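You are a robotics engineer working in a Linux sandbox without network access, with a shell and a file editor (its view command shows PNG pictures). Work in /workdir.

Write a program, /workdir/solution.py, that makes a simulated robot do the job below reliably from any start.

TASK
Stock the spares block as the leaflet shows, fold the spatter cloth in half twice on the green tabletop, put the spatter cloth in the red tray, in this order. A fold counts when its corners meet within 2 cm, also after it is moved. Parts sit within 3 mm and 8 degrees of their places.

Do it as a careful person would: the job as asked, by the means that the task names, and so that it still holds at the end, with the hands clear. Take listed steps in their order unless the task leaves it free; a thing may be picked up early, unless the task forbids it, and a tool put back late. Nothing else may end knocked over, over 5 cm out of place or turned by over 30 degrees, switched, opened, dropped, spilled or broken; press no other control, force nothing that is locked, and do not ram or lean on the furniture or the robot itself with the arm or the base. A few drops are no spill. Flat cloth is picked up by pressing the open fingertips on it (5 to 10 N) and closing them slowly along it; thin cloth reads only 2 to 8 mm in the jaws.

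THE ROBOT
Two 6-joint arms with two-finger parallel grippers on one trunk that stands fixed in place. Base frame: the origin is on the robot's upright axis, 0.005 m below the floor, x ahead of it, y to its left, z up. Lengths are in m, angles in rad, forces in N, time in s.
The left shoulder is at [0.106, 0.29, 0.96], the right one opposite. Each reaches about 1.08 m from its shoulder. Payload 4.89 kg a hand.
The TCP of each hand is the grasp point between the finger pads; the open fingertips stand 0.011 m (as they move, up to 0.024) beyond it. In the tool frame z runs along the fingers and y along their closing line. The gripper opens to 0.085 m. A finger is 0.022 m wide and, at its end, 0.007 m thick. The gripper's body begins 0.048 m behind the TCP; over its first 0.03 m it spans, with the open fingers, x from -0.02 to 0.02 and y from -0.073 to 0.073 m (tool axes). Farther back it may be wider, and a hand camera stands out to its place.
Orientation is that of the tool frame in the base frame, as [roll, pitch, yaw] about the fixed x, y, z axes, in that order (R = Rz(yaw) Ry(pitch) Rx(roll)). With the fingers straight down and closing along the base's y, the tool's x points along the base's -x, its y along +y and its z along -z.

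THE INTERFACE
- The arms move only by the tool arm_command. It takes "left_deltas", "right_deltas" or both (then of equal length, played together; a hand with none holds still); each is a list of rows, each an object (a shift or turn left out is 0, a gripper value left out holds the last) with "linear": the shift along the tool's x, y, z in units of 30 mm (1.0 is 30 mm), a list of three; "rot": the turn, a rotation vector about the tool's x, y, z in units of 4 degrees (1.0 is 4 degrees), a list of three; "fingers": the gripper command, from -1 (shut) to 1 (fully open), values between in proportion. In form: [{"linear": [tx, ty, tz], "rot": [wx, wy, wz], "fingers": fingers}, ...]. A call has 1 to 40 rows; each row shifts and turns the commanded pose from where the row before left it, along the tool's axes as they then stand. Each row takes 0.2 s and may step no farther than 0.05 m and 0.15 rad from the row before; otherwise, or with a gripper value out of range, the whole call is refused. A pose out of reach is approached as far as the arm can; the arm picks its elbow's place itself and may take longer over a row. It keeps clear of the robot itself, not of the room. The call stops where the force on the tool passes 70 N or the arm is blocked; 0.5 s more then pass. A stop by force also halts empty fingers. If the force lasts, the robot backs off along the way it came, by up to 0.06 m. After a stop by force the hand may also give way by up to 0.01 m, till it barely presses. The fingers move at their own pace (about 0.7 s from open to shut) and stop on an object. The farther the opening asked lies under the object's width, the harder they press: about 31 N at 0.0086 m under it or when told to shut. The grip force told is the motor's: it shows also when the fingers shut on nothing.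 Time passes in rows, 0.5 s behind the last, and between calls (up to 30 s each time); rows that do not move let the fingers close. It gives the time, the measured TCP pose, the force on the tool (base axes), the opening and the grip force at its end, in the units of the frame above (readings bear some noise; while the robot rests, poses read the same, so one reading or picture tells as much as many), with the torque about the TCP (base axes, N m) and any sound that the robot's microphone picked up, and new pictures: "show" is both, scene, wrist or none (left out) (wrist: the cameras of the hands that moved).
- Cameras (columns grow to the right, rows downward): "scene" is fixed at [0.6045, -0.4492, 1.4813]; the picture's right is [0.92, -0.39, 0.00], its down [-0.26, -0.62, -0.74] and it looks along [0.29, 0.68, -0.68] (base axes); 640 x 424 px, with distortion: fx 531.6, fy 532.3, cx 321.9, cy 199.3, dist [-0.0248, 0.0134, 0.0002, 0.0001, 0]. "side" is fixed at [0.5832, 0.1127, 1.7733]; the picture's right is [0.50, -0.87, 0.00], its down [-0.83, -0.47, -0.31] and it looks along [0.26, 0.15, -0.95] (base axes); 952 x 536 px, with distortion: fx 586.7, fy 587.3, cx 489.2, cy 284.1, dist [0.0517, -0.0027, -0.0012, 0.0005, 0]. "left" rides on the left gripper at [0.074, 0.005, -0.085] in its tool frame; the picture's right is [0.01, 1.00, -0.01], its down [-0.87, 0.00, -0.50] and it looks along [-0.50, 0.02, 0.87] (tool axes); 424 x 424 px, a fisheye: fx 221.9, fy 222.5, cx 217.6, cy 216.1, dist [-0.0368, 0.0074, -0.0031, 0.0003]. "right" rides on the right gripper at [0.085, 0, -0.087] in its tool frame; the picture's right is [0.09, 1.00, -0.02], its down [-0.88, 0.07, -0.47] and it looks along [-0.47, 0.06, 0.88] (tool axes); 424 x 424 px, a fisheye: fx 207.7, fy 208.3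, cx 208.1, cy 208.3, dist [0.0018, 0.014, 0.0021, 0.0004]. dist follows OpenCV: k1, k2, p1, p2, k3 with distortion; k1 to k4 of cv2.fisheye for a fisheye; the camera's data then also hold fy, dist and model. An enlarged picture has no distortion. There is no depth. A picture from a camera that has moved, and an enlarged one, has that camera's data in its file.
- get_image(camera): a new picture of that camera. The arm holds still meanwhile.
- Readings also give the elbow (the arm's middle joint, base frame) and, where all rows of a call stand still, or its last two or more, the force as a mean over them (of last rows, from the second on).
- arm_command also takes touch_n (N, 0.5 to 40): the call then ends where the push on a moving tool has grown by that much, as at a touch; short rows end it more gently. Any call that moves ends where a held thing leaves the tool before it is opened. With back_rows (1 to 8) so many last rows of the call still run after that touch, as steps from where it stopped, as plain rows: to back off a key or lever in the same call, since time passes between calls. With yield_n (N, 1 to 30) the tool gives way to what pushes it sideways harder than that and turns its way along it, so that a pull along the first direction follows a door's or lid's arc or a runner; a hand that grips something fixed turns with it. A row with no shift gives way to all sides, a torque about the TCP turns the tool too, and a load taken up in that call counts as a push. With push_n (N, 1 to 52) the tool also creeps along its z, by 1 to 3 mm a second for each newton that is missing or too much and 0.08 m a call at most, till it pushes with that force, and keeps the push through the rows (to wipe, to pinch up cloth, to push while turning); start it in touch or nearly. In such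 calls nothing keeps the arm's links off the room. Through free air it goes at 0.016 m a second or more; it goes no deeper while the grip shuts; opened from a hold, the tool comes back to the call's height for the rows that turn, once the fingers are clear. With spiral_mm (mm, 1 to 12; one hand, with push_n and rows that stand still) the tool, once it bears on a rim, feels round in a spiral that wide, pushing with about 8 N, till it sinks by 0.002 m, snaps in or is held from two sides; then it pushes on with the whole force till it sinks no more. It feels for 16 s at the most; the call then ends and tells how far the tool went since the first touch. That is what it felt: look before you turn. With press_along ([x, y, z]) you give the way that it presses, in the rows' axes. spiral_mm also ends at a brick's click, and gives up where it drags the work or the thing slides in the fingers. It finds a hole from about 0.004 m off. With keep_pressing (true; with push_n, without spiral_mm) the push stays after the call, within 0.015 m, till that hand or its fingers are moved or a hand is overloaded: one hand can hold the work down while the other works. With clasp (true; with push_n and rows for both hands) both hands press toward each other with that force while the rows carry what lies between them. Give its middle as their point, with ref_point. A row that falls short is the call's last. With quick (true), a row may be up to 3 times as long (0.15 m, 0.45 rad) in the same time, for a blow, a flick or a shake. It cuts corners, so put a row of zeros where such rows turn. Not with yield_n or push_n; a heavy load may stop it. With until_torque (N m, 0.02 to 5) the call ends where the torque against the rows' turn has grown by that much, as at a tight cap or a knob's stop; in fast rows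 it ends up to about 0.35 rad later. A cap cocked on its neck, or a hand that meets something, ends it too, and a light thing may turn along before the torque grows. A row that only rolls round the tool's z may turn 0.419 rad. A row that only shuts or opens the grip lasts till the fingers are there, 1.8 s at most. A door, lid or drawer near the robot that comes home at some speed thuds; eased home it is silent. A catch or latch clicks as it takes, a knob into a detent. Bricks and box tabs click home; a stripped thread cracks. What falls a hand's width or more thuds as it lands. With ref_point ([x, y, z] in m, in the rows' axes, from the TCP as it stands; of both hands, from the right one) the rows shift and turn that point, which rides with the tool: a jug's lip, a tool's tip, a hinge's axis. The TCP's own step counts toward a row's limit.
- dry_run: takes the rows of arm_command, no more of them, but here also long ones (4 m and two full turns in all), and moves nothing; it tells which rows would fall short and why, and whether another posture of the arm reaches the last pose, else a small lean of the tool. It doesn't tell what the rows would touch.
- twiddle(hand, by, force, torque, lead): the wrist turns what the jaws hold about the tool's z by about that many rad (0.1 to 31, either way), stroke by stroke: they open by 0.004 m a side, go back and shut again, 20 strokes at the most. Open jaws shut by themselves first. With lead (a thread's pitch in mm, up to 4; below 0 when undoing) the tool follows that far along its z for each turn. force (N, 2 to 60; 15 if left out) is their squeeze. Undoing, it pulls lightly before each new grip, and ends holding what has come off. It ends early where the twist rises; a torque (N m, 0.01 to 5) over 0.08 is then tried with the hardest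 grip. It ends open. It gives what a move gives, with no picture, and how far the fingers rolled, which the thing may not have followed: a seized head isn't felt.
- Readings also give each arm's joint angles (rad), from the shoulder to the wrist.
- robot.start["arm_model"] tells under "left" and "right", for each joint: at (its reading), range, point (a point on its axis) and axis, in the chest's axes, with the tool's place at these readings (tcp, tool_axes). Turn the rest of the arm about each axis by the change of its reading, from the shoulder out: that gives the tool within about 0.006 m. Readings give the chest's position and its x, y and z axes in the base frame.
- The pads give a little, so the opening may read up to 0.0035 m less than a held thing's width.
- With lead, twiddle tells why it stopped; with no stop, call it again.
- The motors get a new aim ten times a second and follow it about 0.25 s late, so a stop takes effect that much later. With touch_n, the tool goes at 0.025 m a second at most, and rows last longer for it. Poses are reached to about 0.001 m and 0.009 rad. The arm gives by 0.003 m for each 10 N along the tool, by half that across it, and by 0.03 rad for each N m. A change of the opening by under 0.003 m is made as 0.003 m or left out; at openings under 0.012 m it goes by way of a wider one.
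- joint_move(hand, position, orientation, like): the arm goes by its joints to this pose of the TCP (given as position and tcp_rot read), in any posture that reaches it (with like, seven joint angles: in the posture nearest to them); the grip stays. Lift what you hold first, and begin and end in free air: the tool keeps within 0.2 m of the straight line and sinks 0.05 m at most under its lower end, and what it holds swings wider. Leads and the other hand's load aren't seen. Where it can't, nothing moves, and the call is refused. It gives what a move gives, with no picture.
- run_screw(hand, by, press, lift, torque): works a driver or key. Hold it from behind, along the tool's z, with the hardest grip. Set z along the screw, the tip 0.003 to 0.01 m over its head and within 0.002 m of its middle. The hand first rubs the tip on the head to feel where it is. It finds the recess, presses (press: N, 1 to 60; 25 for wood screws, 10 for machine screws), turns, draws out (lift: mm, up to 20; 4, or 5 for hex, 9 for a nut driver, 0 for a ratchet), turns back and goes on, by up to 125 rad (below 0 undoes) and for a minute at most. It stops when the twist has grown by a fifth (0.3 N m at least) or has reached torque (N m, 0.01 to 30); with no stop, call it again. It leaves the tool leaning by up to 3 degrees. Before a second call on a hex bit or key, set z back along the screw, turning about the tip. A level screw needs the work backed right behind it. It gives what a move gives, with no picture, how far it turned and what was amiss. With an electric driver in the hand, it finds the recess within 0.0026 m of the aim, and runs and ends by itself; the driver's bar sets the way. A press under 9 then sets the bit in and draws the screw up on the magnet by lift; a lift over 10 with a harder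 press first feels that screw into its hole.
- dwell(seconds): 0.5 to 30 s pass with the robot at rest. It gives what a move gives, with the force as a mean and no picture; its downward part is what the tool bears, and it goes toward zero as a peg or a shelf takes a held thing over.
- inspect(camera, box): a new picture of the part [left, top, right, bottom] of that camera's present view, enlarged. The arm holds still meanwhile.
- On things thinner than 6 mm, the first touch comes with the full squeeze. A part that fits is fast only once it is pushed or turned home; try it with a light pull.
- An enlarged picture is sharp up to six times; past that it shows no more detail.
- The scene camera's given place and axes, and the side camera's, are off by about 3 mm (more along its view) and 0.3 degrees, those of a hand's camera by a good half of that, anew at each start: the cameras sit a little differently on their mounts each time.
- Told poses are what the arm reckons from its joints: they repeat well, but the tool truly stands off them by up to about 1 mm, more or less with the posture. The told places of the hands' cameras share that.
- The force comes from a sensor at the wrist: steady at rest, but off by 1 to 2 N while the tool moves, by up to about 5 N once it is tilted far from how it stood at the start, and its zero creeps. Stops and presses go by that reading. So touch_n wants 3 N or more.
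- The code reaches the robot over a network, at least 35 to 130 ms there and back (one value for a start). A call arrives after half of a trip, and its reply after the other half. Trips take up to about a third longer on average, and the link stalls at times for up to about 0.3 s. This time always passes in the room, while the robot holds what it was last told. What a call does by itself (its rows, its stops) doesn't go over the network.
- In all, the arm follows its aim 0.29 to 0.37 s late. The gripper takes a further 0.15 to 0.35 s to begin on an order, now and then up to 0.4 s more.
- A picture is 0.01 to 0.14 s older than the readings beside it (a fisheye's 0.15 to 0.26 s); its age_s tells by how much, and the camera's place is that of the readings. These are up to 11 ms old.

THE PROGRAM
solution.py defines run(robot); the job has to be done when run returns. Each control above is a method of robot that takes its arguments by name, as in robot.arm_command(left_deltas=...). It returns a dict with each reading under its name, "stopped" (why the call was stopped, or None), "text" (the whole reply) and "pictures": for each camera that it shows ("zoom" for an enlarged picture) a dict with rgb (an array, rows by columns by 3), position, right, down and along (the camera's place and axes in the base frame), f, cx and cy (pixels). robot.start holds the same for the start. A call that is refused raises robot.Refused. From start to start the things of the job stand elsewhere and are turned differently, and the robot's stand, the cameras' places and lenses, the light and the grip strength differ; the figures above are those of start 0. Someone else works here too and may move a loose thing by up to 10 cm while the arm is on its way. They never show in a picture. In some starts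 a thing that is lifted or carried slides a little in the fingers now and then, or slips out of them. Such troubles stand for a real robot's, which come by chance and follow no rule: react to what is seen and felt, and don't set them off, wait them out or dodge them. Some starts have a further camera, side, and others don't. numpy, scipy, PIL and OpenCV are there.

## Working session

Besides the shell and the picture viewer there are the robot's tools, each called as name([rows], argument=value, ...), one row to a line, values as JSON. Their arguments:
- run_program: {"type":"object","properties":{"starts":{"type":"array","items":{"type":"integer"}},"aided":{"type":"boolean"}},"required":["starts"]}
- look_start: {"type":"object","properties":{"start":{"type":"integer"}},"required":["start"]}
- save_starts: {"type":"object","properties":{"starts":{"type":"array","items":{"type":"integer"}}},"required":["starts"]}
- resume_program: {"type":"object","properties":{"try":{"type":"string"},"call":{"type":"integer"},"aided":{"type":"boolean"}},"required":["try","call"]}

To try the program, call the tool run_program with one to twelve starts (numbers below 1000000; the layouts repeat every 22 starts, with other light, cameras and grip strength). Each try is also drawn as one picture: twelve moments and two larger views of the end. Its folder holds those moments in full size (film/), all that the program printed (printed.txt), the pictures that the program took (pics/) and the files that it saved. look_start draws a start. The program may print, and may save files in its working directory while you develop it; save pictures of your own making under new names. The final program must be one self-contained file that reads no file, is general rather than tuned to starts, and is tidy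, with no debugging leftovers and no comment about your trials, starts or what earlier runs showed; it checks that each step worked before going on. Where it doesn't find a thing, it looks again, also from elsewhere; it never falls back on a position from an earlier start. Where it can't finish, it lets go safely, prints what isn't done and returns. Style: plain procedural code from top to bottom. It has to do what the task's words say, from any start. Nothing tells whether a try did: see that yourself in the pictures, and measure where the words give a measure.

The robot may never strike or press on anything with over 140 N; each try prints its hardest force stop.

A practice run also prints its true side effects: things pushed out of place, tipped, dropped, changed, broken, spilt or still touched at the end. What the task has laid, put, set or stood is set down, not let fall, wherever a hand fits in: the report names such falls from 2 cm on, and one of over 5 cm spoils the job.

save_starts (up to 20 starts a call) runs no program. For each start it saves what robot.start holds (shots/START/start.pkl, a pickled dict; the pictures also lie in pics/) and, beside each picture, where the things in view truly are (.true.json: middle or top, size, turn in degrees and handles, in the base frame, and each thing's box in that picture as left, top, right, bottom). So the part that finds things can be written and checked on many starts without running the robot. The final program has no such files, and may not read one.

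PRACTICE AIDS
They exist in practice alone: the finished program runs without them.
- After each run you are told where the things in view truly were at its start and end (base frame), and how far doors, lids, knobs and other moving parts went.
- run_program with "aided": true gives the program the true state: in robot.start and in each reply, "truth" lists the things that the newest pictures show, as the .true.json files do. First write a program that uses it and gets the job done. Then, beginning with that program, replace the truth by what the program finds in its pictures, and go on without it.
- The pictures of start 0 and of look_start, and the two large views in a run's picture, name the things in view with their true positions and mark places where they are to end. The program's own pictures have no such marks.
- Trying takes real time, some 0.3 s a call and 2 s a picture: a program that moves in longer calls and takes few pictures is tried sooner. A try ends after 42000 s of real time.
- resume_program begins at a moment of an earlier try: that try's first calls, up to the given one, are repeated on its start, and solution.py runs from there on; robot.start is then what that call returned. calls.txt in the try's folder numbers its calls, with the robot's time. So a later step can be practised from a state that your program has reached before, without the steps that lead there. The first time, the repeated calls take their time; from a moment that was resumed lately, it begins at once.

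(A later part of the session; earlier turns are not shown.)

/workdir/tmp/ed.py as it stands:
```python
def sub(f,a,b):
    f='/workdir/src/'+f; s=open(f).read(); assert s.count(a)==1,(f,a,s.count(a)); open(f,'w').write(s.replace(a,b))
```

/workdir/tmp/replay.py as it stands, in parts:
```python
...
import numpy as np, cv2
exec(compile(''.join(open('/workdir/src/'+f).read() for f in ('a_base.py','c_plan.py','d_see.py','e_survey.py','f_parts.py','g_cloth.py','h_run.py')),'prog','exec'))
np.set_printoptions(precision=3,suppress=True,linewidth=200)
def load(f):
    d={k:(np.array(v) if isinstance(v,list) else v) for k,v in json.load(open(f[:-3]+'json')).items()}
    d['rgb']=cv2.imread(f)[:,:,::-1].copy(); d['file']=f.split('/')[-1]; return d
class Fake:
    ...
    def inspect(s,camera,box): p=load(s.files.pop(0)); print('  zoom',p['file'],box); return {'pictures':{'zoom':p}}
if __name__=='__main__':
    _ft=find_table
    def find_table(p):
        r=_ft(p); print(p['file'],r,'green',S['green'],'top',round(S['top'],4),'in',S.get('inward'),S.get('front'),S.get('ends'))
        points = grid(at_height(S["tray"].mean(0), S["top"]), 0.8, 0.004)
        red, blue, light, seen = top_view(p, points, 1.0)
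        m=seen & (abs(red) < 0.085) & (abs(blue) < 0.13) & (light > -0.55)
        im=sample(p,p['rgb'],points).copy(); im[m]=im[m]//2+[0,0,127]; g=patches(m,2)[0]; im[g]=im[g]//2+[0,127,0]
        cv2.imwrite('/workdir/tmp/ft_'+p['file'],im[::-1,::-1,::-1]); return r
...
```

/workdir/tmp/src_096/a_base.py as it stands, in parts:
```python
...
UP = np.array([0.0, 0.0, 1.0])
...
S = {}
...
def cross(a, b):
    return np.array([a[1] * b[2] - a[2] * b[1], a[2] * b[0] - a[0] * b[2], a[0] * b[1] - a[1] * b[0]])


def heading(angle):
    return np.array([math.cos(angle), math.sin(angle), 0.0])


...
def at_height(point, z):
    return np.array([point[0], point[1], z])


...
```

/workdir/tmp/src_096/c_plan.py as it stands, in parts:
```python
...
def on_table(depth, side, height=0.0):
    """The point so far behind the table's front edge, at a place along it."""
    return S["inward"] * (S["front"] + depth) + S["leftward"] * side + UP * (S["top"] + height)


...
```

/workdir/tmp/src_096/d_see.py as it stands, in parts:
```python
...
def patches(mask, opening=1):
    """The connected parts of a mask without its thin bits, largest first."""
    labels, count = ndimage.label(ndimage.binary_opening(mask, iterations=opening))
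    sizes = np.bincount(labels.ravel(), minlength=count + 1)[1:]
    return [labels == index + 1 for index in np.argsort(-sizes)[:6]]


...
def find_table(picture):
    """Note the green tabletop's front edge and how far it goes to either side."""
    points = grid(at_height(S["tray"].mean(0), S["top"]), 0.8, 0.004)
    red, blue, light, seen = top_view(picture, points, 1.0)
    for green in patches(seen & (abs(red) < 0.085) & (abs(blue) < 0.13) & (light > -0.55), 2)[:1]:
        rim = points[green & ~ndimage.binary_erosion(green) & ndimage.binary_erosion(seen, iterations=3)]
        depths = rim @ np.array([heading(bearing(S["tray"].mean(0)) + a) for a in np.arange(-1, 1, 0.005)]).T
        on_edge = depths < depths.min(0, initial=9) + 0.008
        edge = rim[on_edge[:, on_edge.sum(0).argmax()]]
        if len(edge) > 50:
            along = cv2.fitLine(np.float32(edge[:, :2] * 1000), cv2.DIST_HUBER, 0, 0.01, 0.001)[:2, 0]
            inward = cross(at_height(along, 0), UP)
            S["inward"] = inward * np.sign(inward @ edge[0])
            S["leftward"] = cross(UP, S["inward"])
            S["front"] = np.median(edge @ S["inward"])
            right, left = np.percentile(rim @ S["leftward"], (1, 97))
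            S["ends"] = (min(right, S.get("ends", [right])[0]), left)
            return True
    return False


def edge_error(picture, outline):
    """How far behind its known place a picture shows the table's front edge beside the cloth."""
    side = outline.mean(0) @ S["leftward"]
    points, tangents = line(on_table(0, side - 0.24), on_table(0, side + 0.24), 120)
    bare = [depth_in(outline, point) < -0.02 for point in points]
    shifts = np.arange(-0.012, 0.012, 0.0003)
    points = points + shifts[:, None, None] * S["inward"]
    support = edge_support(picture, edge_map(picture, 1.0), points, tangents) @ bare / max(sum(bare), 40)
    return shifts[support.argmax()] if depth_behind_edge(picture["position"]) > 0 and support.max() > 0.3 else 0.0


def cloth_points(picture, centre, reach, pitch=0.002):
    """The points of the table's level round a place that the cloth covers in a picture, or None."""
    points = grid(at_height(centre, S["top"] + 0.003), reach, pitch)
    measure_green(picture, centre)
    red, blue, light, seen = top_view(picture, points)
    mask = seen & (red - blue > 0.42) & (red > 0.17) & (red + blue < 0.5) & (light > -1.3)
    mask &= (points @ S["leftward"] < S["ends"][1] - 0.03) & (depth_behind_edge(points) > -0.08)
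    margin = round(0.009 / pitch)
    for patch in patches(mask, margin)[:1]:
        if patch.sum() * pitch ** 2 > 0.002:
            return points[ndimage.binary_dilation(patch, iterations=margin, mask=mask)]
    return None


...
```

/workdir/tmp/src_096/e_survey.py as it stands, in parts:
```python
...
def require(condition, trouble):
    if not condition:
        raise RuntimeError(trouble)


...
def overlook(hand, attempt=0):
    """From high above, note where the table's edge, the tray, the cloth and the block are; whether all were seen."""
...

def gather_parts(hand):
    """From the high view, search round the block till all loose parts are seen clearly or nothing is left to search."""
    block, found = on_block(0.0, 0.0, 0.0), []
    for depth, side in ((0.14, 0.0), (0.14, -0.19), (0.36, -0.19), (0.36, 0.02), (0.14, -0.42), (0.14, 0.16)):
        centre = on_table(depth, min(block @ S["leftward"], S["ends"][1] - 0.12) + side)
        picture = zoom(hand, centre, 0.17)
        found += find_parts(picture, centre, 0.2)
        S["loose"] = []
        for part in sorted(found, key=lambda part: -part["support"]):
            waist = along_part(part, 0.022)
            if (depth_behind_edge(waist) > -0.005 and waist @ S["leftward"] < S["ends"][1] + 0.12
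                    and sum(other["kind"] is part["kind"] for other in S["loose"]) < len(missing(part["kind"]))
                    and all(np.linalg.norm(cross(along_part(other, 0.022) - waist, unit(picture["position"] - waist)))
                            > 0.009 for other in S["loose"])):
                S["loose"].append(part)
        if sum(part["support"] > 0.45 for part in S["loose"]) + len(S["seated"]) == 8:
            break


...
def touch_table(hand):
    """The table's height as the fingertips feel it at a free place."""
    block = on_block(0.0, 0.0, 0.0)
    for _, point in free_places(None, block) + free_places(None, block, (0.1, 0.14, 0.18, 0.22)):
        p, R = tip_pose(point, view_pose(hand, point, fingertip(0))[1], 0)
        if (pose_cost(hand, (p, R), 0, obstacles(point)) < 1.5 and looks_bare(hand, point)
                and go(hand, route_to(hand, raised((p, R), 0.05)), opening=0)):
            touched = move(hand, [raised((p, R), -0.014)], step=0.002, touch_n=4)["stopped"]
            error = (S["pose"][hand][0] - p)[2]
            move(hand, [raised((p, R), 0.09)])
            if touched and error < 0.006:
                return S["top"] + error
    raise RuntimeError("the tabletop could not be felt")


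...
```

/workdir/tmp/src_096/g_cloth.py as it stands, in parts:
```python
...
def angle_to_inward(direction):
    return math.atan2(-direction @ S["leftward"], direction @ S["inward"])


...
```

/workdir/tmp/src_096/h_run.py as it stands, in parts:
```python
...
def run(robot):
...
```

save_starts(starts=[234,235,236,237,239,240,241,242,243,244,245,246])

```text
shots/234: start.pkl, pics/000_scene.true.json, pics/000_right.true.json, pics/000_left.true.json, pics/000_side.true.json
shots/235: start.pkl, pics/000_scene.true.json, pics/000_right.true.json, pics/000_left.true.json, pics/000_side.true.json
shots/236: start.pkl, pics/000_scene.true.json, pics/000_right.true.json, pics/000_left.true.json, pics/000_side.true.json
shots/237: start.pkl, pics/000_scene.true.json, pics/000_right.true.json, pics/000_left.true.json, pics/000_side.true.json
shots/239: start.pkl, pics/000_scene.true.json, pics/000_right.true.json, pics/000_left.true.json, pics/000_side.true.json
shots/240: start.pkl, pics/000_scene.true.json, pics/000_right.true.json, pics/000_left.true.json, pics/000_side.true.json
shots/241: start.pkl, pics/000_scene.true.json, pics/000_right.true.json, pics/000_left.true.json, pics/000_side.true.json
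shots/242: start.pkl, pics/000_scene.true.json, pics/000_right.true.json, pics/000_left.true.json, pics/000_side.true.json
shots/243: start.pkl, pics/000_scene.true.json, pics/000_right.true.json, pics/000_left.true.json, pics/000_side.true.json
shots/244: start.pkl, pics/000_scene.true.json, pics/000_right.true.json, pics/000_left.true.json, pics/000_side.true.json
shots/245: start.pkl, pics/000_scene.true.json, pics/000_right.true.json, pics/000_left.true.json, pics/000_side.true.json
shots/246: start.pkl, pics/000_scene.true.json, pics/000_right.true.json, pics/000_left.true.json, pics/000_side.true.json
```

```bash
cd /workdir/tmp && python - <<'EOF'
from ed import sub
sub('d_see.py','''    for green in patches(seen & (abs(red) < 0.085) & (abs(blue) < 0.13) & (light > -0.55), 2)[:1]:
        rim = points[green & ~ndimage.binary_erosion(green) & ndimage.binary_erosion(seen, iterations=3)]
''','''    green = ndimage.binary_opening(seen & (abs(red) < 0.085) & (abs(blue) < 0.13) & (light > -0.55), iterations=2)
    pieces = np.any([np.zeros_like(green)] + [piece for piece in patches(green) if piece.sum() * 0.004 ** 2 > 0.01], 0)
    for joined in patches(ndimage.binary_dilation(pieces, iterations=10))[:1]:
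        rim = points[joined & pieces & ~ndimage.binary_erosion(pieces) & ndimage.binary_erosion(seen, iterations=3)]
''')
sub('d_see.py','''            inward = cross(at_height(along, 0), UP)
            S["inward"] = inward * np.sign(inward @ edge[0])
            S["leftward"] = cross(UP, S["inward"])
            S["front"] = np.median(edge @ S["inward"])
            right, left = np.percentile(rim @ S["leftward"], (1, 97))
            S["ends"] = (min(right, S.get("ends", [right])[0]), left)
            return True
''','''            leftward = at_height(along, 0) * np.sign(cross(at_height(along, 0), UP) @ edge[0])
            inward, (right, left) = cross(leftward, UP), np.percentile(rim @ leftward, (1, 97))
            if right < S["tray"].mean(0) @ leftward < left:
                S.update(inward=inward, leftward=leftward, front=np.median(edge @ inward),
                         ends=(min(right, S.get("ends", [right])[0]), left))
                return True
''')
sub('d_see.py','''"""Note the green tabletop's front edge and how far it goes to either side."""''','''"""Note the front edge and the ends of the green tabletop under the tray; things on it may cut it into pieces."""''')
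sub('e_survey.py','''"""The table's height as the fingertips feel it at a free place."""''','''"""The table's height as the fingertips feel it at a free place, or None."""''')
sub('e_survey.py','''    raise RuntimeError("the tabletop could not be felt")
''','''    return None
''')
sub('e_survey.py','''    gather_parts(hand)
    top = touch_table(hand)
''','''    for attempt in (1, 2, 3):
        gather_parts(hand)
        if top := touch_table(hand):
            break
        overlook(hand, attempt)
    require(top, "the tabletop could not be felt")
''')
EOF
diff -r src_096 ../src | grep -v '^Only'; cat ../src/g_cloth.py
```

```text
diff -r src_096/d_see.py ../src/d_see.py
410c410
<     """Note the green tabletop's front edge and how far it goes to either side."""
---
>     """Note the front edge and the ends of the green tabletop under the tray; things on it may cut it into pieces."""
413,414c413,416
<     for green in patches(seen & (abs(red) < 0.085) & (abs(blue) < 0.13) & (light > -0.55), 2)[:1]:
<         rim = points[green & ~ndimage.binary_erosion(green) & ndimage.binary_erosion(seen, iterations=3)]
---
>     green = ndimage.binary_opening(seen & (abs(red) < 0.085) & (abs(blue) < 0.13) & (light > -0.55), iterations=2)
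>     pieces = np.any([np.zeros_like(green)] + [piece for piece in patches(green) if piece.sum() * 0.004 ** 2 > 0.01], 0)
>     for joined in patches(ndimage.binary_dilation(pieces, iterations=10))[:1]:
>         rim = points[joined & pieces & ~ndimage.binary_erosion(pieces) & ndimage.binary_erosion(seen, iterations=3)]
420,426c422,427
<             inward = cross(at_height(along, 0), UP)
<             S["inward"] = inward * np.sign(inward @ edge[0])
<             S["leftward"] = cross(UP, S["inward"])
<             S["front"] = np.median(edge @ S["inward"])
<             right, left = np.percentile(rim @ S["leftward"], (1, 97))
<             S["ends"] = (min(right, S.get("ends", [right])[0]), left)
<             return True
---
>             leftward = at_height(along, 0) * np.sign(cross(at_height(along, 0), UP) @ edge[0])
>             inward, (right, left) = cross(leftward, UP), np.percentile(rim @ leftward, (1, 97))
>             if right < S["tray"].mean(0) @ leftward < left:
>                 S.update(inward=inward, leftward=leftward, front=np.median(edge @ inward),
>                          ends=(min(right, S.get("ends", [right])[0]), left))
>                 return True
diff -r src_096/e_survey.py ../src/e_survey.py
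125c125
<     """The table's height as the fingertips feel it at a free place."""
---
>     """The table's height as the fingertips feel it at a free place, or None."""
136c136
<     raise RuntimeError("the tabletop could not be felt")
---
>     return None
179,180c179,184
<     gather_parts(hand)
<     top = touch_table(hand)
---
>     for attempt in (1, 2, 3):
>         gather_parts(hand)
>         if top := touch_table(hand):
>             break
>         overlook(hand, attempt)
>     require(top, "the tabletop could not be felt")


# ---------------------------------------------------------------- looking at the cloth

# An edge of the cloth is (middle, direction away from the robot, length).
OUTWARD = {"left": 1, "right": -1}


def see_cloth(hand):
    """Look at the cloth from above; notes what is round it and gives its shape."""
    for height in (0.16 + np.ptp(S["cloth"] @ S["inward"]) / 2, 0.34, 0.38, 0.34):
        centre = at_height(rectangle(S["cloth"]).mean(0), S["top"])
        spot = on_table(np.clip(depth_behind_edge(centre) + 0.05, 0.14, 0.42), centre @ S["leftward"])
        go_high({hand: view_pose(hand, spot, height)})
        picture = look(hand)
        points = cloth_points(picture, centre, 0.5)
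        if points is not None:
            shape = cloth_shape(points - edge_error(picture, hull(points)) * S["inward"], S["inward"])
            S["cloth"], S["clutter"] = shape["outline"], clutter(picture, centre)
            if np.linalg.norm(shape["centre"] - centre) < 0.05:
                return shape
    raise RuntimeError("the cloth was not found")


def expect_cloth(edge, length):
    middle, inward, width = edge
    S["cloth"] = np.array([middle + u * length * inward + v * width / 2 * cross(UP, inward)
                           for u, v in ((0, -1), (1, -1), (1, 1), (0, 1))])


def within(points, outline, margin):
    return points is not None and all(depth_in(outline, point) > -margin for point in hull(points))


def folds_in(shape):
    """How often the cloth is folded in half, by its size against its size when flat; None if it lies otherwise."""
    sides = np.sort([shape["length"], shape["width"]]) / S["flat"]
    for folds, expected in enumerate(((1, 1), (0.5, 1), (0.5, 0.5))):
        if shape["fill"] > 0.88 and np.abs(sides - expected).max() < 0.1:
            return folds
    return None


def seen_corner(hand, edge, facing):
    """The corner on a hand's side of an edge of the cloth that faces in a direction, as that hand sees it."""
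    outward = OUTWARD[hand] * S["leftward"]
    expected = edge[0] + edge[2] / 2 * outward
    points = cloth_points(look(hand), expected, 0.09, 0.001)
    corner = expected if points is None else cloth_corner(points, outward, facing)
    return corner if np.linalg.norm(corner - expected) < 0.07 else expected


# ---------------------------------------------------------------- sliding and clamping the cloth

# The cloth is slid over the table's edge and clamped there, one finger under it and one on it.
# A hold gives for each hand how far to the left of an edge's middle it clamps, and how far it is swung round.
FLAT_OVERHANG, STRIP_OVERHANG, CORNER_OVERHANG = 0.021, 0.029, 0.031
FLAT_INSET, STRIP_INSET = 0.03, 0.024
EDGE_GAP, CLAMP_TILT, CLAMP_OPENING, SWUNG_APART = 0.003, 1.0, 0.062, 0.35
# The lower fingertip's way round the overhang to the table's face, as (ahead, height, lean, opening).
WAY_IN = [(-0.04, 0.14, 0.6, CLAMP_OPENING), (-0.044, 0.02, CLAMP_TILT, CLAMP_OPENING),
          (-0.038, -0.028, CLAMP_TILT, CLAMP_OPENING), (-0.002, -0.033, CLAMP_TILT, CLAMP_OPENING),
          (0, -0.022, CLAMP_TILT, CLAMP_OPENING)]
# A held edge's way down to its place, as (distance short of it, height, share of the last lean).
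LANDING = [(0.038, 0.05, 0.7), (0.014, 0.022, 1), (0.007, 0.006, 1)]


def holding_cloth(hands):
    return all(0.001 < S["width"][hand] < 0.012 for hand in hands)


def leaning(hand, pose_at, wanted):
    """Of the poses that a function gives for a lean, one in reach and clear of things, nearest to the wanted lean."""
    poses = [pose_at(wanted + change) for change in sorted(np.linspace(-0.4, 1.2, 33), key=abs)]
    balls = obstacles(on_block(0.0, 0.0, 0.0))

    def merit(pose):
        if reaches(hand, *pose, 0.03):
            return min(clearance(pose, 0.022, balls), 0.002)
        return min(posture(hand, *pose)[0], 0.01) - 1
    return drawn_in(hand, *max(poses, key=merit))


def lower_fingertip(R, opening):
    return R @ [0, -math.copysign(opening / 2, R[2, 1]), fingertip(opening)]


def clamp_pose(hand, hold, edge, ahead, height, tilt, opening=0.0):
    """A hand's pose with its lower fingertip so far ahead of an edge and above it, and its camera outward."""
    (middle, inward, _), (aside, swing) = edge, hold[hand]
    left, way = cross(UP, inward), turn(UP, swing) @ inward
    tip = middle + aside * left + ahead * inward + height * UP
    clamping = tool_frame(lean(way, CLAMP_TILT), OUTWARD[hand] * lean(way, CLAMP_TILT + math.pi / 2))

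    def pose_at(tilt):
        R = turn(left, CLAMP_TILT - tilt) @ clamping
        return tip - lower_fingertip(R, opening), R
    return leaning(hand, pose_at, tilt) if tilt < CLAMP_TILT else pose_at(tilt)


def at_corners(width, inset):
    return {hand: OUTWARD[hand] * (width / 2 - inset) for hand in HANDS}


def best_hold(asides, side):
    """The least swung hold that the arms can take at a place along the table's edge, or None.

    Two hands that clamp close together are swung apart.
    """
    rim, both = (on_table(0, side), S["inward"], 0), len(asides) > 1
    apart = SWUNG_APART * (both and asides["left"] < 0.09)
    for swing in (0, -0.15, -0.3, -0.45, -0.6) if both else (0,):
        hold = {hand: (aside, swing - OUTWARD[hand] * apart) for hand, aside in asides.items()}
        if all(reaches(hand, *clamp_pose(hand, hold, rim, *point)) for hand in hold
               for point in WAY_IN[1:] + [(-0.015, 0, CLAMP_TILT), (-0.02, 0.13, CLAMP_TILT)]):
            return hold
    return None


def best_side(asides, wanted, length, width):
    """The place along the table's edge where a cloth of this size lies clear of other things and is easy to clamp."""
    others = S["clutter"][depth_behind_edge(S["clutter"]) < length] @ S["leftward"]

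    def cost(side):
        holds = [best_hold(asides, side + error) for error in (-0.01, 0.01)]
        swing = max(-swing for hold in holds for _, swing in hold.values()) if all(holds) else 100
        gap = np.abs(others - side).min(initial=1) - width / 2
        return 8 * max(0.025 - gap, 0) + abs(side - wanted) + 0.5 * swing
    return min(wanted + np.arange(-0.2, 0.201, 0.01), key=cost)


def angle_to_inward(direction):
    return math.atan2(-direction @ S["leftward"], direction @ S["inward"])


def slide_cloth(presses, closing, opening, pivot, goals):
    """Press the fingers of each hand on a point of the cloth and lead a pivot through goals (point, angle turned).

    Gives whether the cloth still lay where it was seen.
    """
    def route(hand, closing):
        poses = []
        for goal, angle in [(pivot, 0)] + goals:
            point, span = goal + turn(UP, angle) @ (presses[hand] - pivot), turn(UP, angle) @ closing
            away = cross(span, UP) * np.sign(cross(span, UP) @ (point - S["arm"][hand]["shoulder"]))
            poses.append(leaning(hand, lambda tilt: tip_pose(point, tool_frame(lean(away, tilt), span), opening), 0))
        return poses

    def winding(hand, poses):
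        rolls = [posture(hand, *pose)[1] for pose in poses]
        return np.abs(rolls).max() + 10 * (abs(rolls[-1] - rolls[0] + goals[-1][1]) > 2)

    routes = {hand: min(route(hand, closing), route(hand, -closing), key=lambda poses: winding(hand, poses)) for hand in presses}
    go_high({hand: raised(poses[0], 0.14) for hand, poses in routes.items()})
    move_together({hand: [raised(poses[0], 0.04)] for hand, poses in routes.items()}, opening=opening)
    if not all(arrived(hand, raised(poses[0], 0.04)) and within(cloth_points(look(hand), presses[hand], 0.1), S["cloth"], 0.03)
               for hand, poses in routes.items()):
        return False
    move_together({hand: [raised(poses[0], 0.012)] for hand, poses in routes.items()}, step=0.015)
    move_together({hand: [raised(poses[0], 0.001)] for hand, poses in routes.items()}, step=0.0015, touch_n=3)
    send({hand: [S["aim"][hand]] * 7 for hand in routes}, push_n=5)
    move_together({hand: [raised(pose, (S["aim"][hand][0] - poses[0][0])[2]) for pose in poses[1:]]
                   for hand, poses in routes.items()}, step=0.006, swing=0.07, push_n=5)
    move_together({hand: [raised(S["aim"][hand], 0.04)] for hand in routes}, step=0.02)
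    S["cloth"] = goals[-1][0] + (S["cloth"] - pivot) @ turn(UP, goals[-1][1]).T
    S["open"] = turn(UP, goals[-1][1]) @ S["open"]
    return True


def shape_as_expected(hand):
    """The cloth's shape if it lies where it was slid to, else None."""
    expected = S["cloth"]
    shape = see_cloth(hand)
    return shape if within(shape["outline"], expected, 0.03) and depth_behind_edge(shape["outline"]).min() < -0.005 else None


def turn_to_edge(hand, shape, along, overhang, asides):
    """Turn the folded cloth so that a direction in it points away from the robot and its near end overhangs the table.

    Gives its shape there, or None.
    """
    centre, length, angle = shape["centre"], np.ptp(shape["outline"] @ along), angle_to_inward(along)
    side = best_side(asides, centre @ S["leftward"], length, 0.2)
    goals = [(on_table(length / 2 + 0.01, side), angle)] * (abs(angle) > 0.3)
    goals.append((on_table(((centre - shape["outline"]) @ along).max() - overhang, side), angle))
    return shape_as_expected(hand) if slide_cloth({hand: centre}, along, FULL_OPENING, centre, goals) else None


def carry_cloth(hold, edge, path, **options):
    """Lead the hands along a path of (ahead, height, lean) from an edge; whether they got there with the cloth."""
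    routes = {hand: [clamp_pose(hand, hold, edge, *point) for point in path] for hand in hold}
    move_together(routes, **options)
    return all(arrived(hand, route[-1], 0.01) for hand, route in routes.items()) and holding_cloth(hold)


def work_fingers(hold, edge, path):
    """Move the hands and their fingers together through a path of (ahead, height, lean, opening), a row each."""
    send({hand: [clamp_pose(hand, hold, edge, *point) for point in path] for hand in hold}, [point[3] for point in path])


def feel_edge(shape):
    """Note the table's front edge as a fingertip of each hand feels it in front of the flat cloth."""
    asides, felt = at_corners(shape["width"], FLAT_INSET), {}
    side = best_side(asides, shape["centre"] @ S["leftward"], 0.06, shape["width"])
    hold, rim = best_hold(asides, side), (on_table(0, side), S["inward"], 0)
    require(hold, "the table's edge is out of reach")
    go_high({hand: clamp_pose(hand, hold, rim, *WAY_IN[0]) for hand in hold})
    carry_cloth(hold, rim, [(-0.018, height, CLAMP_TILT, 0.04) for height in (0.03, -0.012)], opening=0.04)
    for hand in hold:
        touched = move(hand, [clamp_pose(hand, hold, rim, 0.014, -0.012, CLAMP_TILT, 0.04)], step=0.0012, touch_n=4)["stopped"]
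        p, R = S["pose"][hand]
        felt[hand] = p + lower_fingertip(R, 0.04) + 0.011 * abs(R[:, 0] @ S["inward"]) * S["inward"]
        move(hand, [clamp_pose(hand, hold, rim, -0.018, height, CLAMP_TILT, 0.04) for height in (-0.012, 0.03)])
        require(touched, "the table's edge could not be felt")
    S["leftward"] = unit(at_height(felt["left"] - felt["right"], 0))
    S["inward"] = cross(S["leftward"], UP)
    S["front"] = felt["left"] @ S["inward"]


def clamp_overhang(asides, middle):
    """Clamp the cloth beside a point that overhangs the table; gives the hold and the depth of the bite, or None."""
    hold = best_hold(asides, middle @ S["leftward"])
    if not hold:
        return None
    gap = EDGE_GAP + max(0.011 * abs(math.sin(swing)) for _, swing in hold.values())
    rim = (on_table(-gap, middle @ S["leftward"]), S["inward"], 0)
    go_high({hand: clamp_pose(hand, hold, rim, *WAY_IN[0]) for hand in hold})
    carry_cloth(hold, rim, WAY_IN[1:-1], opening=CLAMP_OPENING)
    carry_cloth(hold, rim, WAY_IN[-1:], step=0.003, touch_n=4)
    if all(arrived(hand, clamp_pose(hand, hold, rim, *WAY_IN[-1])) for hand in hold):
        work_fingers(hold, rim, np.linspace(WAY_IN[-1], (0, -0.008, CLAMP_TILT, 0.016), 12))
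        work_fingers(hold, rim, [(0, 0.002, CLAMP_TILT, 0)] * 9)
        if holding_cloth(hold):
            return hold, (rim[0] - middle) @ S["inward"]
        work_fingers(hold, rim, [(0, -0.008, CLAMP_TILT, 0.02)] * 4)
    carry_cloth(hold, rim, [(-0.04, -0.008, CLAMP_TILT, 0.02), WAY_IN[1]])
    return None


def lay_edge(hold, edge, bite, tilt, level, approach=LANDING):
    """Lower the held edge onto an edge, the fingers leaning toward the cloth, and draw them off it."""
    way = math.copysign(1, tilt)
    path = [(way * (bite + ahead), level + height, share * tilt) for ahead, height, share in approach]
    carry_cloth(hold, edge, path, step=0.012)
    work_fingers(hold, edge, [(*path[-1], opening) for opening in (0.014, 0.018, 0.022, 0.022)])
    carry_cloth(hold, edge, [(-0.008 * way, level + height, tilt, 0.022) for height in (bite + 0.006, 0.09)], step=0.01)


# ---------------------------------------------------------------- folding the cloth and putting it away

def fold_first(hand, shape):
    """Hang the cloth from its near corners, lay its lower half down away from the robot and bring the corners back."""
    middle, inward, width = near_edge(shape)
    left, asides = cross(UP, inward), at_corners(width, FLAT_INSET)
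    presses = {hand: middle + 0.042 * inward + 0.95 * aside * left for hand, aside in asides.items()}
    side = best_side(asides, middle @ S["leftward"], shape["length"] - FLAT_OVERHANG, width)
    shape = (slide_cloth(presses, left, 0.03, middle, [(on_table(-FLAT_OVERHANG, side), angle_to_inward(inward))])
             and shape_as_expected(hand))
    clamped = shape and clamp_overhang(asides, near_edge(shape)[0])
    if not clamped:
        return
    # A limp cloth droops: it reaches deeper into the jaws than it looks, and bears less overhang in the second fold.
    S["droop"] = np.clip(FLAT_OVERHANG + depth_behind_edge(near_edge(shape)[0]), 0, 0.004)
    hold, bite = clamped
    hang, laid = shape["length"] - bite, (on_table(0.03, side), S["inward"], width)
    hung = carry_cloth(hold, laid, [(-0.03, 0.04, CLAMP_TILT), (0.05, 0.16, 0.5), (0.05, hang + 0.015, 0.1),
                                    (-0.04, hang + 0.015, 0)], step=0.02)
    # The lower edge has to stop swinging and meet the table at a slant, or it may tuck under.
    S["robot"].dwell(seconds=3)
    if hung and carry_cloth(hold, laid, [(0.06, hang - 0.04, 0), (0.15, 0.115, 0.1), (0.09, 0.1, 0.3)], step=0.012):
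        laid = edge_between(*(seen_corner(name, laid, -S["inward"]) for name in HANDS))
    # The upper edge is gathered to the lower one's width and set off by what the layers shift in the second fold.
    asides = at_corners(np.clip(laid[2] + 0.005, width - 0.018, width), FLAT_INSET)
    offset = 0.003 * OUTWARD[hand] - 0.001
    hold = {name: (asides[name] + offset, swing) for name, (_, swing) in hold.items()}
    lay_edge(hold, laid, bite + S["droop"] - 0.005, 0.95, 0.005)
    expect_cloth(laid, shape["length"] / 2)
    S["open"] = -laid[1]


def fold_second(hand, shape):
    """Turn the strip end on, draw it toward the robot by its near corners and turn these over onto the far ones."""
    along = shape["ahead"] if shape["length"] > shape["width"] else cross(UP, shape["ahead"])
    along = along * OUTWARD[hand] * np.sign(cross(UP, along) @ S["open"])
    shape = turn_to_edge(hand, shape, along, STRIP_OVERHANG - S["droop"], at_corners(S["flat"] / 2, STRIP_INSET))
    near = shape and near_edge(shape)
    clamped = near and clamp_overhang(at_corners(near[2], STRIP_INSET), near[0])
    if not clamped:
        return
    (hold, bite), half, side = clamped, shape["length"] / 2, near[0] @ S["leftward"]
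    arc = [((bite - half) * math.cos(angle), (half - bite) * math.sin(angle), 0.6 - 0.6 * angle)
           for angle in np.linspace(0.2, 1.1, 5)]
    carry_cloth(hold, (on_table(0.028, side), S["inward"], 0), arc, step=0.012)

    # The far end is taken square to the way from the held open corner to the far one.
    outward = OUTWARD[hand] * (near[2] / 2 - 0.001)
    corner = seen_corner(hand, (on_table(half + 0.015, side), S["inward"], near[2]), S["inward"])
    way = unit(corner - on_table(0, side + outward))
    far = (corner - outward * cross(UP, way), way, near[2])
    other, crease, radius = HANDS[hand == "left"], (far[0] - half * way, way, 0), half - bite - 0.011
    arcs = {hand: [(radius * math.sin(angle), radius * math.cos(angle), -0.3 - 0.25 * angle) for angle in (0.2, 0.7, 1.25)],
            other: [(0.84 * radius * math.sin(angle), 0.91 * radius * math.cos(angle), 0.2) for angle in (0.2, 0.6, 1.0)]}
    slack = {**hold, hand: (hold[hand][0] - 0.007 * OUTWARD[hand], hold[hand][1])}
    move_together({name: [clamp_pose(name, slack, crease, *point) for point in arcs[name]] for name in HANDS}, step=0.012)

    # From here the stiff folded side sinks by itself; held any longer, it would drag the lower half along.
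    helper, (ahead, height, tilt) = {other: hold.pop(other)}, arcs[other][-1]
    work_fingers(helper, crease, [(ahead + 0.008 * k, height + 0.008 * k, tilt, 0.014) for k in (0, 0, *range(7))])
    carry_cloth(helper, (crease[0] - 1.5 * outward * S["leftward"], S["inward"], 0), [(0.06, 0.2, 0, 0.014)])
    lay_edge(hold, far, bite + 0.002, -0.75, 0.008, LANDING[1:])
    expect_cloth(far, -half)
    S["open"] = S["inward"] + OUTWARD[hand] * S["leftward"]


def diagonal(shape, direction):
    """The direction of the cloth's diagonal that is nearest to a given one."""
    return max((unit(corner - at_height(shape["centre"], corner[2])) for corner in rectangle(shape["outline"])),
               key=lambda way: way @ direction)


def see_tray(hand, hold, height):
    """Carry the cloth to where the hand's camera sees all of the tray past it, and note the tray's place."""
    for aside in (0.12, 0.16, 0.08):
        middle = at_height(S["tray"].mean(0), S["top"])
        way = unit(at_height(middle - S["arm"][hand]["shoulder"], 0))
        if not carry_cloth(hold, (middle - OUTWARD[hand] * aside * cross(UP, way), way, 0), [(-0.14, height, 0.2)], step=0.02):
            return False
        area, corners = find_tray(look(hand), middle, 0.35)
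        if area:
            S["tray"] = corners
            if area > 0.025:
                return True
    return False


def place_in_tray(hand, hold, length, bite):
    """The held corner's place and the cloth's direction, along that diagonal of the tray which suits the hand best."""
    middle = at_height(S["tray"].mean(0), S["top"] + TRAY_FLOOR)

    def cost(laid):
        points = ((length, length, 0.2), (bite, 0.01, 0.45))
        first, last = (clamp_pose(hand, hold, laid, *point) for point in points)
        shortfall = sum(np.linalg.norm(laid[0] + ahead * laid[1] + height * UP - p - lower_fingertip(R, 0))
                        for (ahead, height, _), (p, R) in zip(points, (first, last)))
        return (10 * (not (reaches(hand, *first, 0.03) and reaches(hand, *last, 0.03))) + 300 * shortfall + first[1][2, 2]
                + abs(posture(hand, *last)[1] - posture(hand, *S["aim"][hand])[1])
                - 100 * min(clearance(last, 0.022, obstacles(last[0])), 0.02))
    return min(((middle - length / 2 * way, way, 0) for way in map(unit, S["tray"] - S["tray"].mean(0))), key=cost)


def carry_to_tray(hand, shape):
    """Hang the folded cloth from its open corner, set the opposite one into the tray's far corner and lay it down."""
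    shape = turn_to_edge(hand, shape, diagonal(shape, -S["open"]), CORNER_OVERHANG, {hand: 0})
    if not shape:
        return
    along = diagonal(shape, S["inward"])
    extent = (shape["outline"] - shape["centre"]) @ along
    corner, length = shape["centre"] + extent.min() * along, np.ptp(extent)
    clamped = clamp_overhang({hand: 0}, corner)
    if not clamped:
        return
    hold, bite = clamped
    hang, back = length - bite, (on_table(0.02, corner @ S["leftward"]), S["inward"], 0)
    way_down = [(length - 0.008, hang + height, 0.2) for height in (0.1, 0.02)]
    laid = (carry_cloth(hold, back, [(-0.02, 0.04, CLAMP_TILT), (0.05, hang, 0.5), (0.05, hang + 0.1, 0.2)], step=0.02)
            and see_tray(hand, hold, hang + 0.1) and place_in_tray(hand, hold, length, bite))
    if not (laid and carry_cloth(hold, laid, way_down, step=0.02)):
        laid = back
        carry_cloth(hold, laid, way_down, step=0.02)
    carry_cloth(hold, laid, [(length - 0.012, hang - 0.005, 0.25), (length - 0.07, hang - 0.045, 0.3)], step=0.012)
    lay_edge(hold, laid, bite - 0.005, 0.45, 0.002)
    S["cloth"] = laid[0] + (S["cloth"] - corner) @ turn(UP, -angle_to_inward(laid[1])).T
    S["open"] = -laid[1]


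def fold_and_stow(hand):
    """Look at the cloth and do what is due, till it lies in the tray folded twice."""
    shape = see_cloth(hand)
    S["flat"], S["open"], S["droop"] = (shape["length"] + shape["width"]) / 2, -S["inward"], 0
    feel_edge(shape)
    for _ in range(14):
        shape = see_cloth(hand)
        centre, folds = shape["centre"], folds_in(shape)
        if depth_behind_edge(shape["outline"]).min() < -0.012:
            slide_cloth({hand: centre}, S["leftward"], FULL_OPENING, centre, [(centre + 0.05 * S["inward"], 0)])
            continue
        require(folds is not None, "the cloth lies in a heap")
        if folds == 2 and within(shape["outline"], S["tray"], 0.006):
            return
        require(depth_in(S["tray"], centre) < -0.03, "the cloth lies on the tray's rim")
        (fold_first, fold_second, carry_to_tray)[folds](hand, shape)
    raise RuntimeError("the cloth could not be taken hold of")
```

```bash
cd /workdir/tmp && cat > ft_all.py <<'EOF'
import sys, io, contextlib, re
src=open('replay.py').read().split("if __name__")[0]
exec(src)
old=open('src_096/d_see.py').read(); old=old[old.index('def find_table'):old.index('def edge_error')].replace('def find_table','def find_table_old'); exec(old)
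_ft=find_table
class Done(Exception): pass
def one(a):
    runno,start=a
    global find_table, gather_parts
    T=[]
    for f in glob.glob(f'/workdir/shots/{start}/pics/*.true.json'):
        t=json.load(open(f)); T+=t['things'] if isinstance(t,dict) else t
    t=[t for t in T if t['name']=='green tabletop']
    out=[]
    def err():
        if not t: return '%.0f/%.0f'%(S['front']*1e3,S['ends'][1]*1e3)
        n=heading(math.radians(t[0]['yaw']+90)); e=cross(UP,n)
        return '%+.1f° %+4.0f'%(math.degrees(angle_to_inward(n)),1e3*(on_table(0.1,S['ends'][1])@e-e@t[0]['top']-t[0]['size'][0]/2))
    def ft(p):
        keep=dict(S); r0=find_table_old(p); e0=err() if r0 else 'none'; f0=S.get('front'); S.clear(); S.update(keep)
        r=_ft(p); e=err() if r else 'none'
        out.append(e if e==e0 else f'[{e0} -> {e} df {1e3*(S["front"]-f0):.1f}]'); return r
    def gp(h): raise Done
    find_table=ft; gather_parts=gp
    try:
        with contextlib.redirect_stdout(io.StringIO()): run(Fake(runno,start))
    except Done: pass
    except Exception as e: out.append(repr(e))
    return f'{start}: '+' | '.join(out)+f"  right {S['ends'][0]:.2f}"
from multiprocessing import Pool
jobs=[('091',s) for s in range(203,214)]+[('092',s) for s in range(225,236)]+[('096',s) for s in range(236,247)]
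with Pool(4) as p:
    for l in p.imap(one,jobs): print(l)
EOF
OMP_NUM_THREADS=1 python ft_all.py
```

```text
203: +0.9°  -11 | +0.6°   -7 | +0.7°   -2  right -0.37
204: -0.5°   -2 | -0.5°   -4 | -0.5°   -1  right -0.27
205: -0.1°   -2 | -0.1°   -2 | +0.0°   -1  right -0.37
206: [+0.2°  -14 -> +0.2°   -6 df 0.0] | [+0.4°  -17 -> +0.4°  -11 df 0.0] | +0.4°  -10  right -0.31
207: -0.3°  -18 | -0.1°  -12 | -0.3°   -2  right -0.37
208: -0.5°  -11 | -0.5°   -3 | -0.8°   -3  right -0.25
209: +0.3°   -2 | +0.2°   -4 | [+0.1°   -4 -> +0.1°   -5 df 0.0]  right -0.37
210: -1.0°  -13 | -0.5°  -10 | -1.0°   -2  right -0.16
211: -0.0°   -1 | [-0.1°   -1 -> -0.1°   -4 df 0.0] | +0.0°   +2  right -0.18
212: -0.2°  -14 | -0.1°  -10 | -0.1°   -4  right -0.10
213: +0.5°   -8 | +0.2°   -4 | +0.2°   -1  right -0.19
225: +0.4°  -12 | +0.5°   -7 | +0.3°   -5  right -0.31
226: -0.2°   -5 | -0.3°   -6 | -0.3°   -2  right -0.10
227: -0.4°   -3 | -0.4°   -5 | -0.4°   -4  right -0.15
228: [+0.0°  -19 -> +0.0°  -11 df 0.0] | [-0.0°  -22 -> -0.0°  -15 df 0.0] | [+0.4°  -14 -> +0.4°  -10 df 0.0]  right -0.05
229: -0.6°  -21 | -0.6°  -15 | -0.7°   -6  right -0.23
230: -0.4°  -12 | -0.3°   -6 | -0.4°   -0  right -0.13
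231: -0.0°   -1 | -0.0°   -4 | +0.2°   -0  right -0.35
232: -1.0°  -12 | -0.4°   -9 | -0.3°   -1  right -0.26
233: +0.0°   +0 | -0.0°   +0 | -0.0°   +4  right -0.28
234: -0.5°  -10 | -0.5°   -7 | -0.4°   -1  right -0.29
235: -0.0°   -6 | -0.1°   -5 | -0.1°   -4  right -0.23
236: +0.1°  -11 | +0.1°  -12 | +0.2°   -7  right -0.19
237: -0.5°   -3 | -0.4°   -4 | -0.4°   -0  right -0.32
238: -0.4°   +1 | [-0.1° -383 -> -0.4°   -1 df -0.0] | [-0.1° -387 -> -0.3°   +0 df -0.2]  right -0.27
239: -0.2°  -10 | -0.4°  -12 | -0.3°   -4  right -0.41
240: +0.0°   -3 | -0.0°   -2 | +0.1°   +0  right -0.32
241: -0.3°  -29 | -0.0°  -15 | -0.2°   -5  right -0.38
242: -0.0°   -5 | [-0.0°   -7 -> -0.0°   -8 df 0.0] | -0.1°   -6  right -0.03
243: +0.3°  -14 | +0.3°  -12 | +0.1°   -6 | +0.0°   -2  right -0.26
244: -0.1°  -19 | [-0.3°  -15 -> -0.3°  -14 df 0.0] | -0.5°   -5  right -0.29
245: +0.1°   -1 | +0.1°   -2 | +0.1°   -1  right -0.28
246: -0.4°   -5 | -0.4°   -7 | -0.4°   -0  right -0.34
```

```bash
cd /workdir && ./fin && awk 'length>130' solution.py | wc -l && grep -c ' $' solution.py; grep -n 'print(\|open(\|truth' solution.py; cp solution.py tmp/solution_097.py; mkdir -p tmp/src_097 && cp src/[a-h]_*.py tmp/src_097/
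```

```text
 1836 11230 89571 solution.py
0
0
1835:        print(f"Stopped: {trouble}. Not done: {'; '.join(to_do)}.")
```

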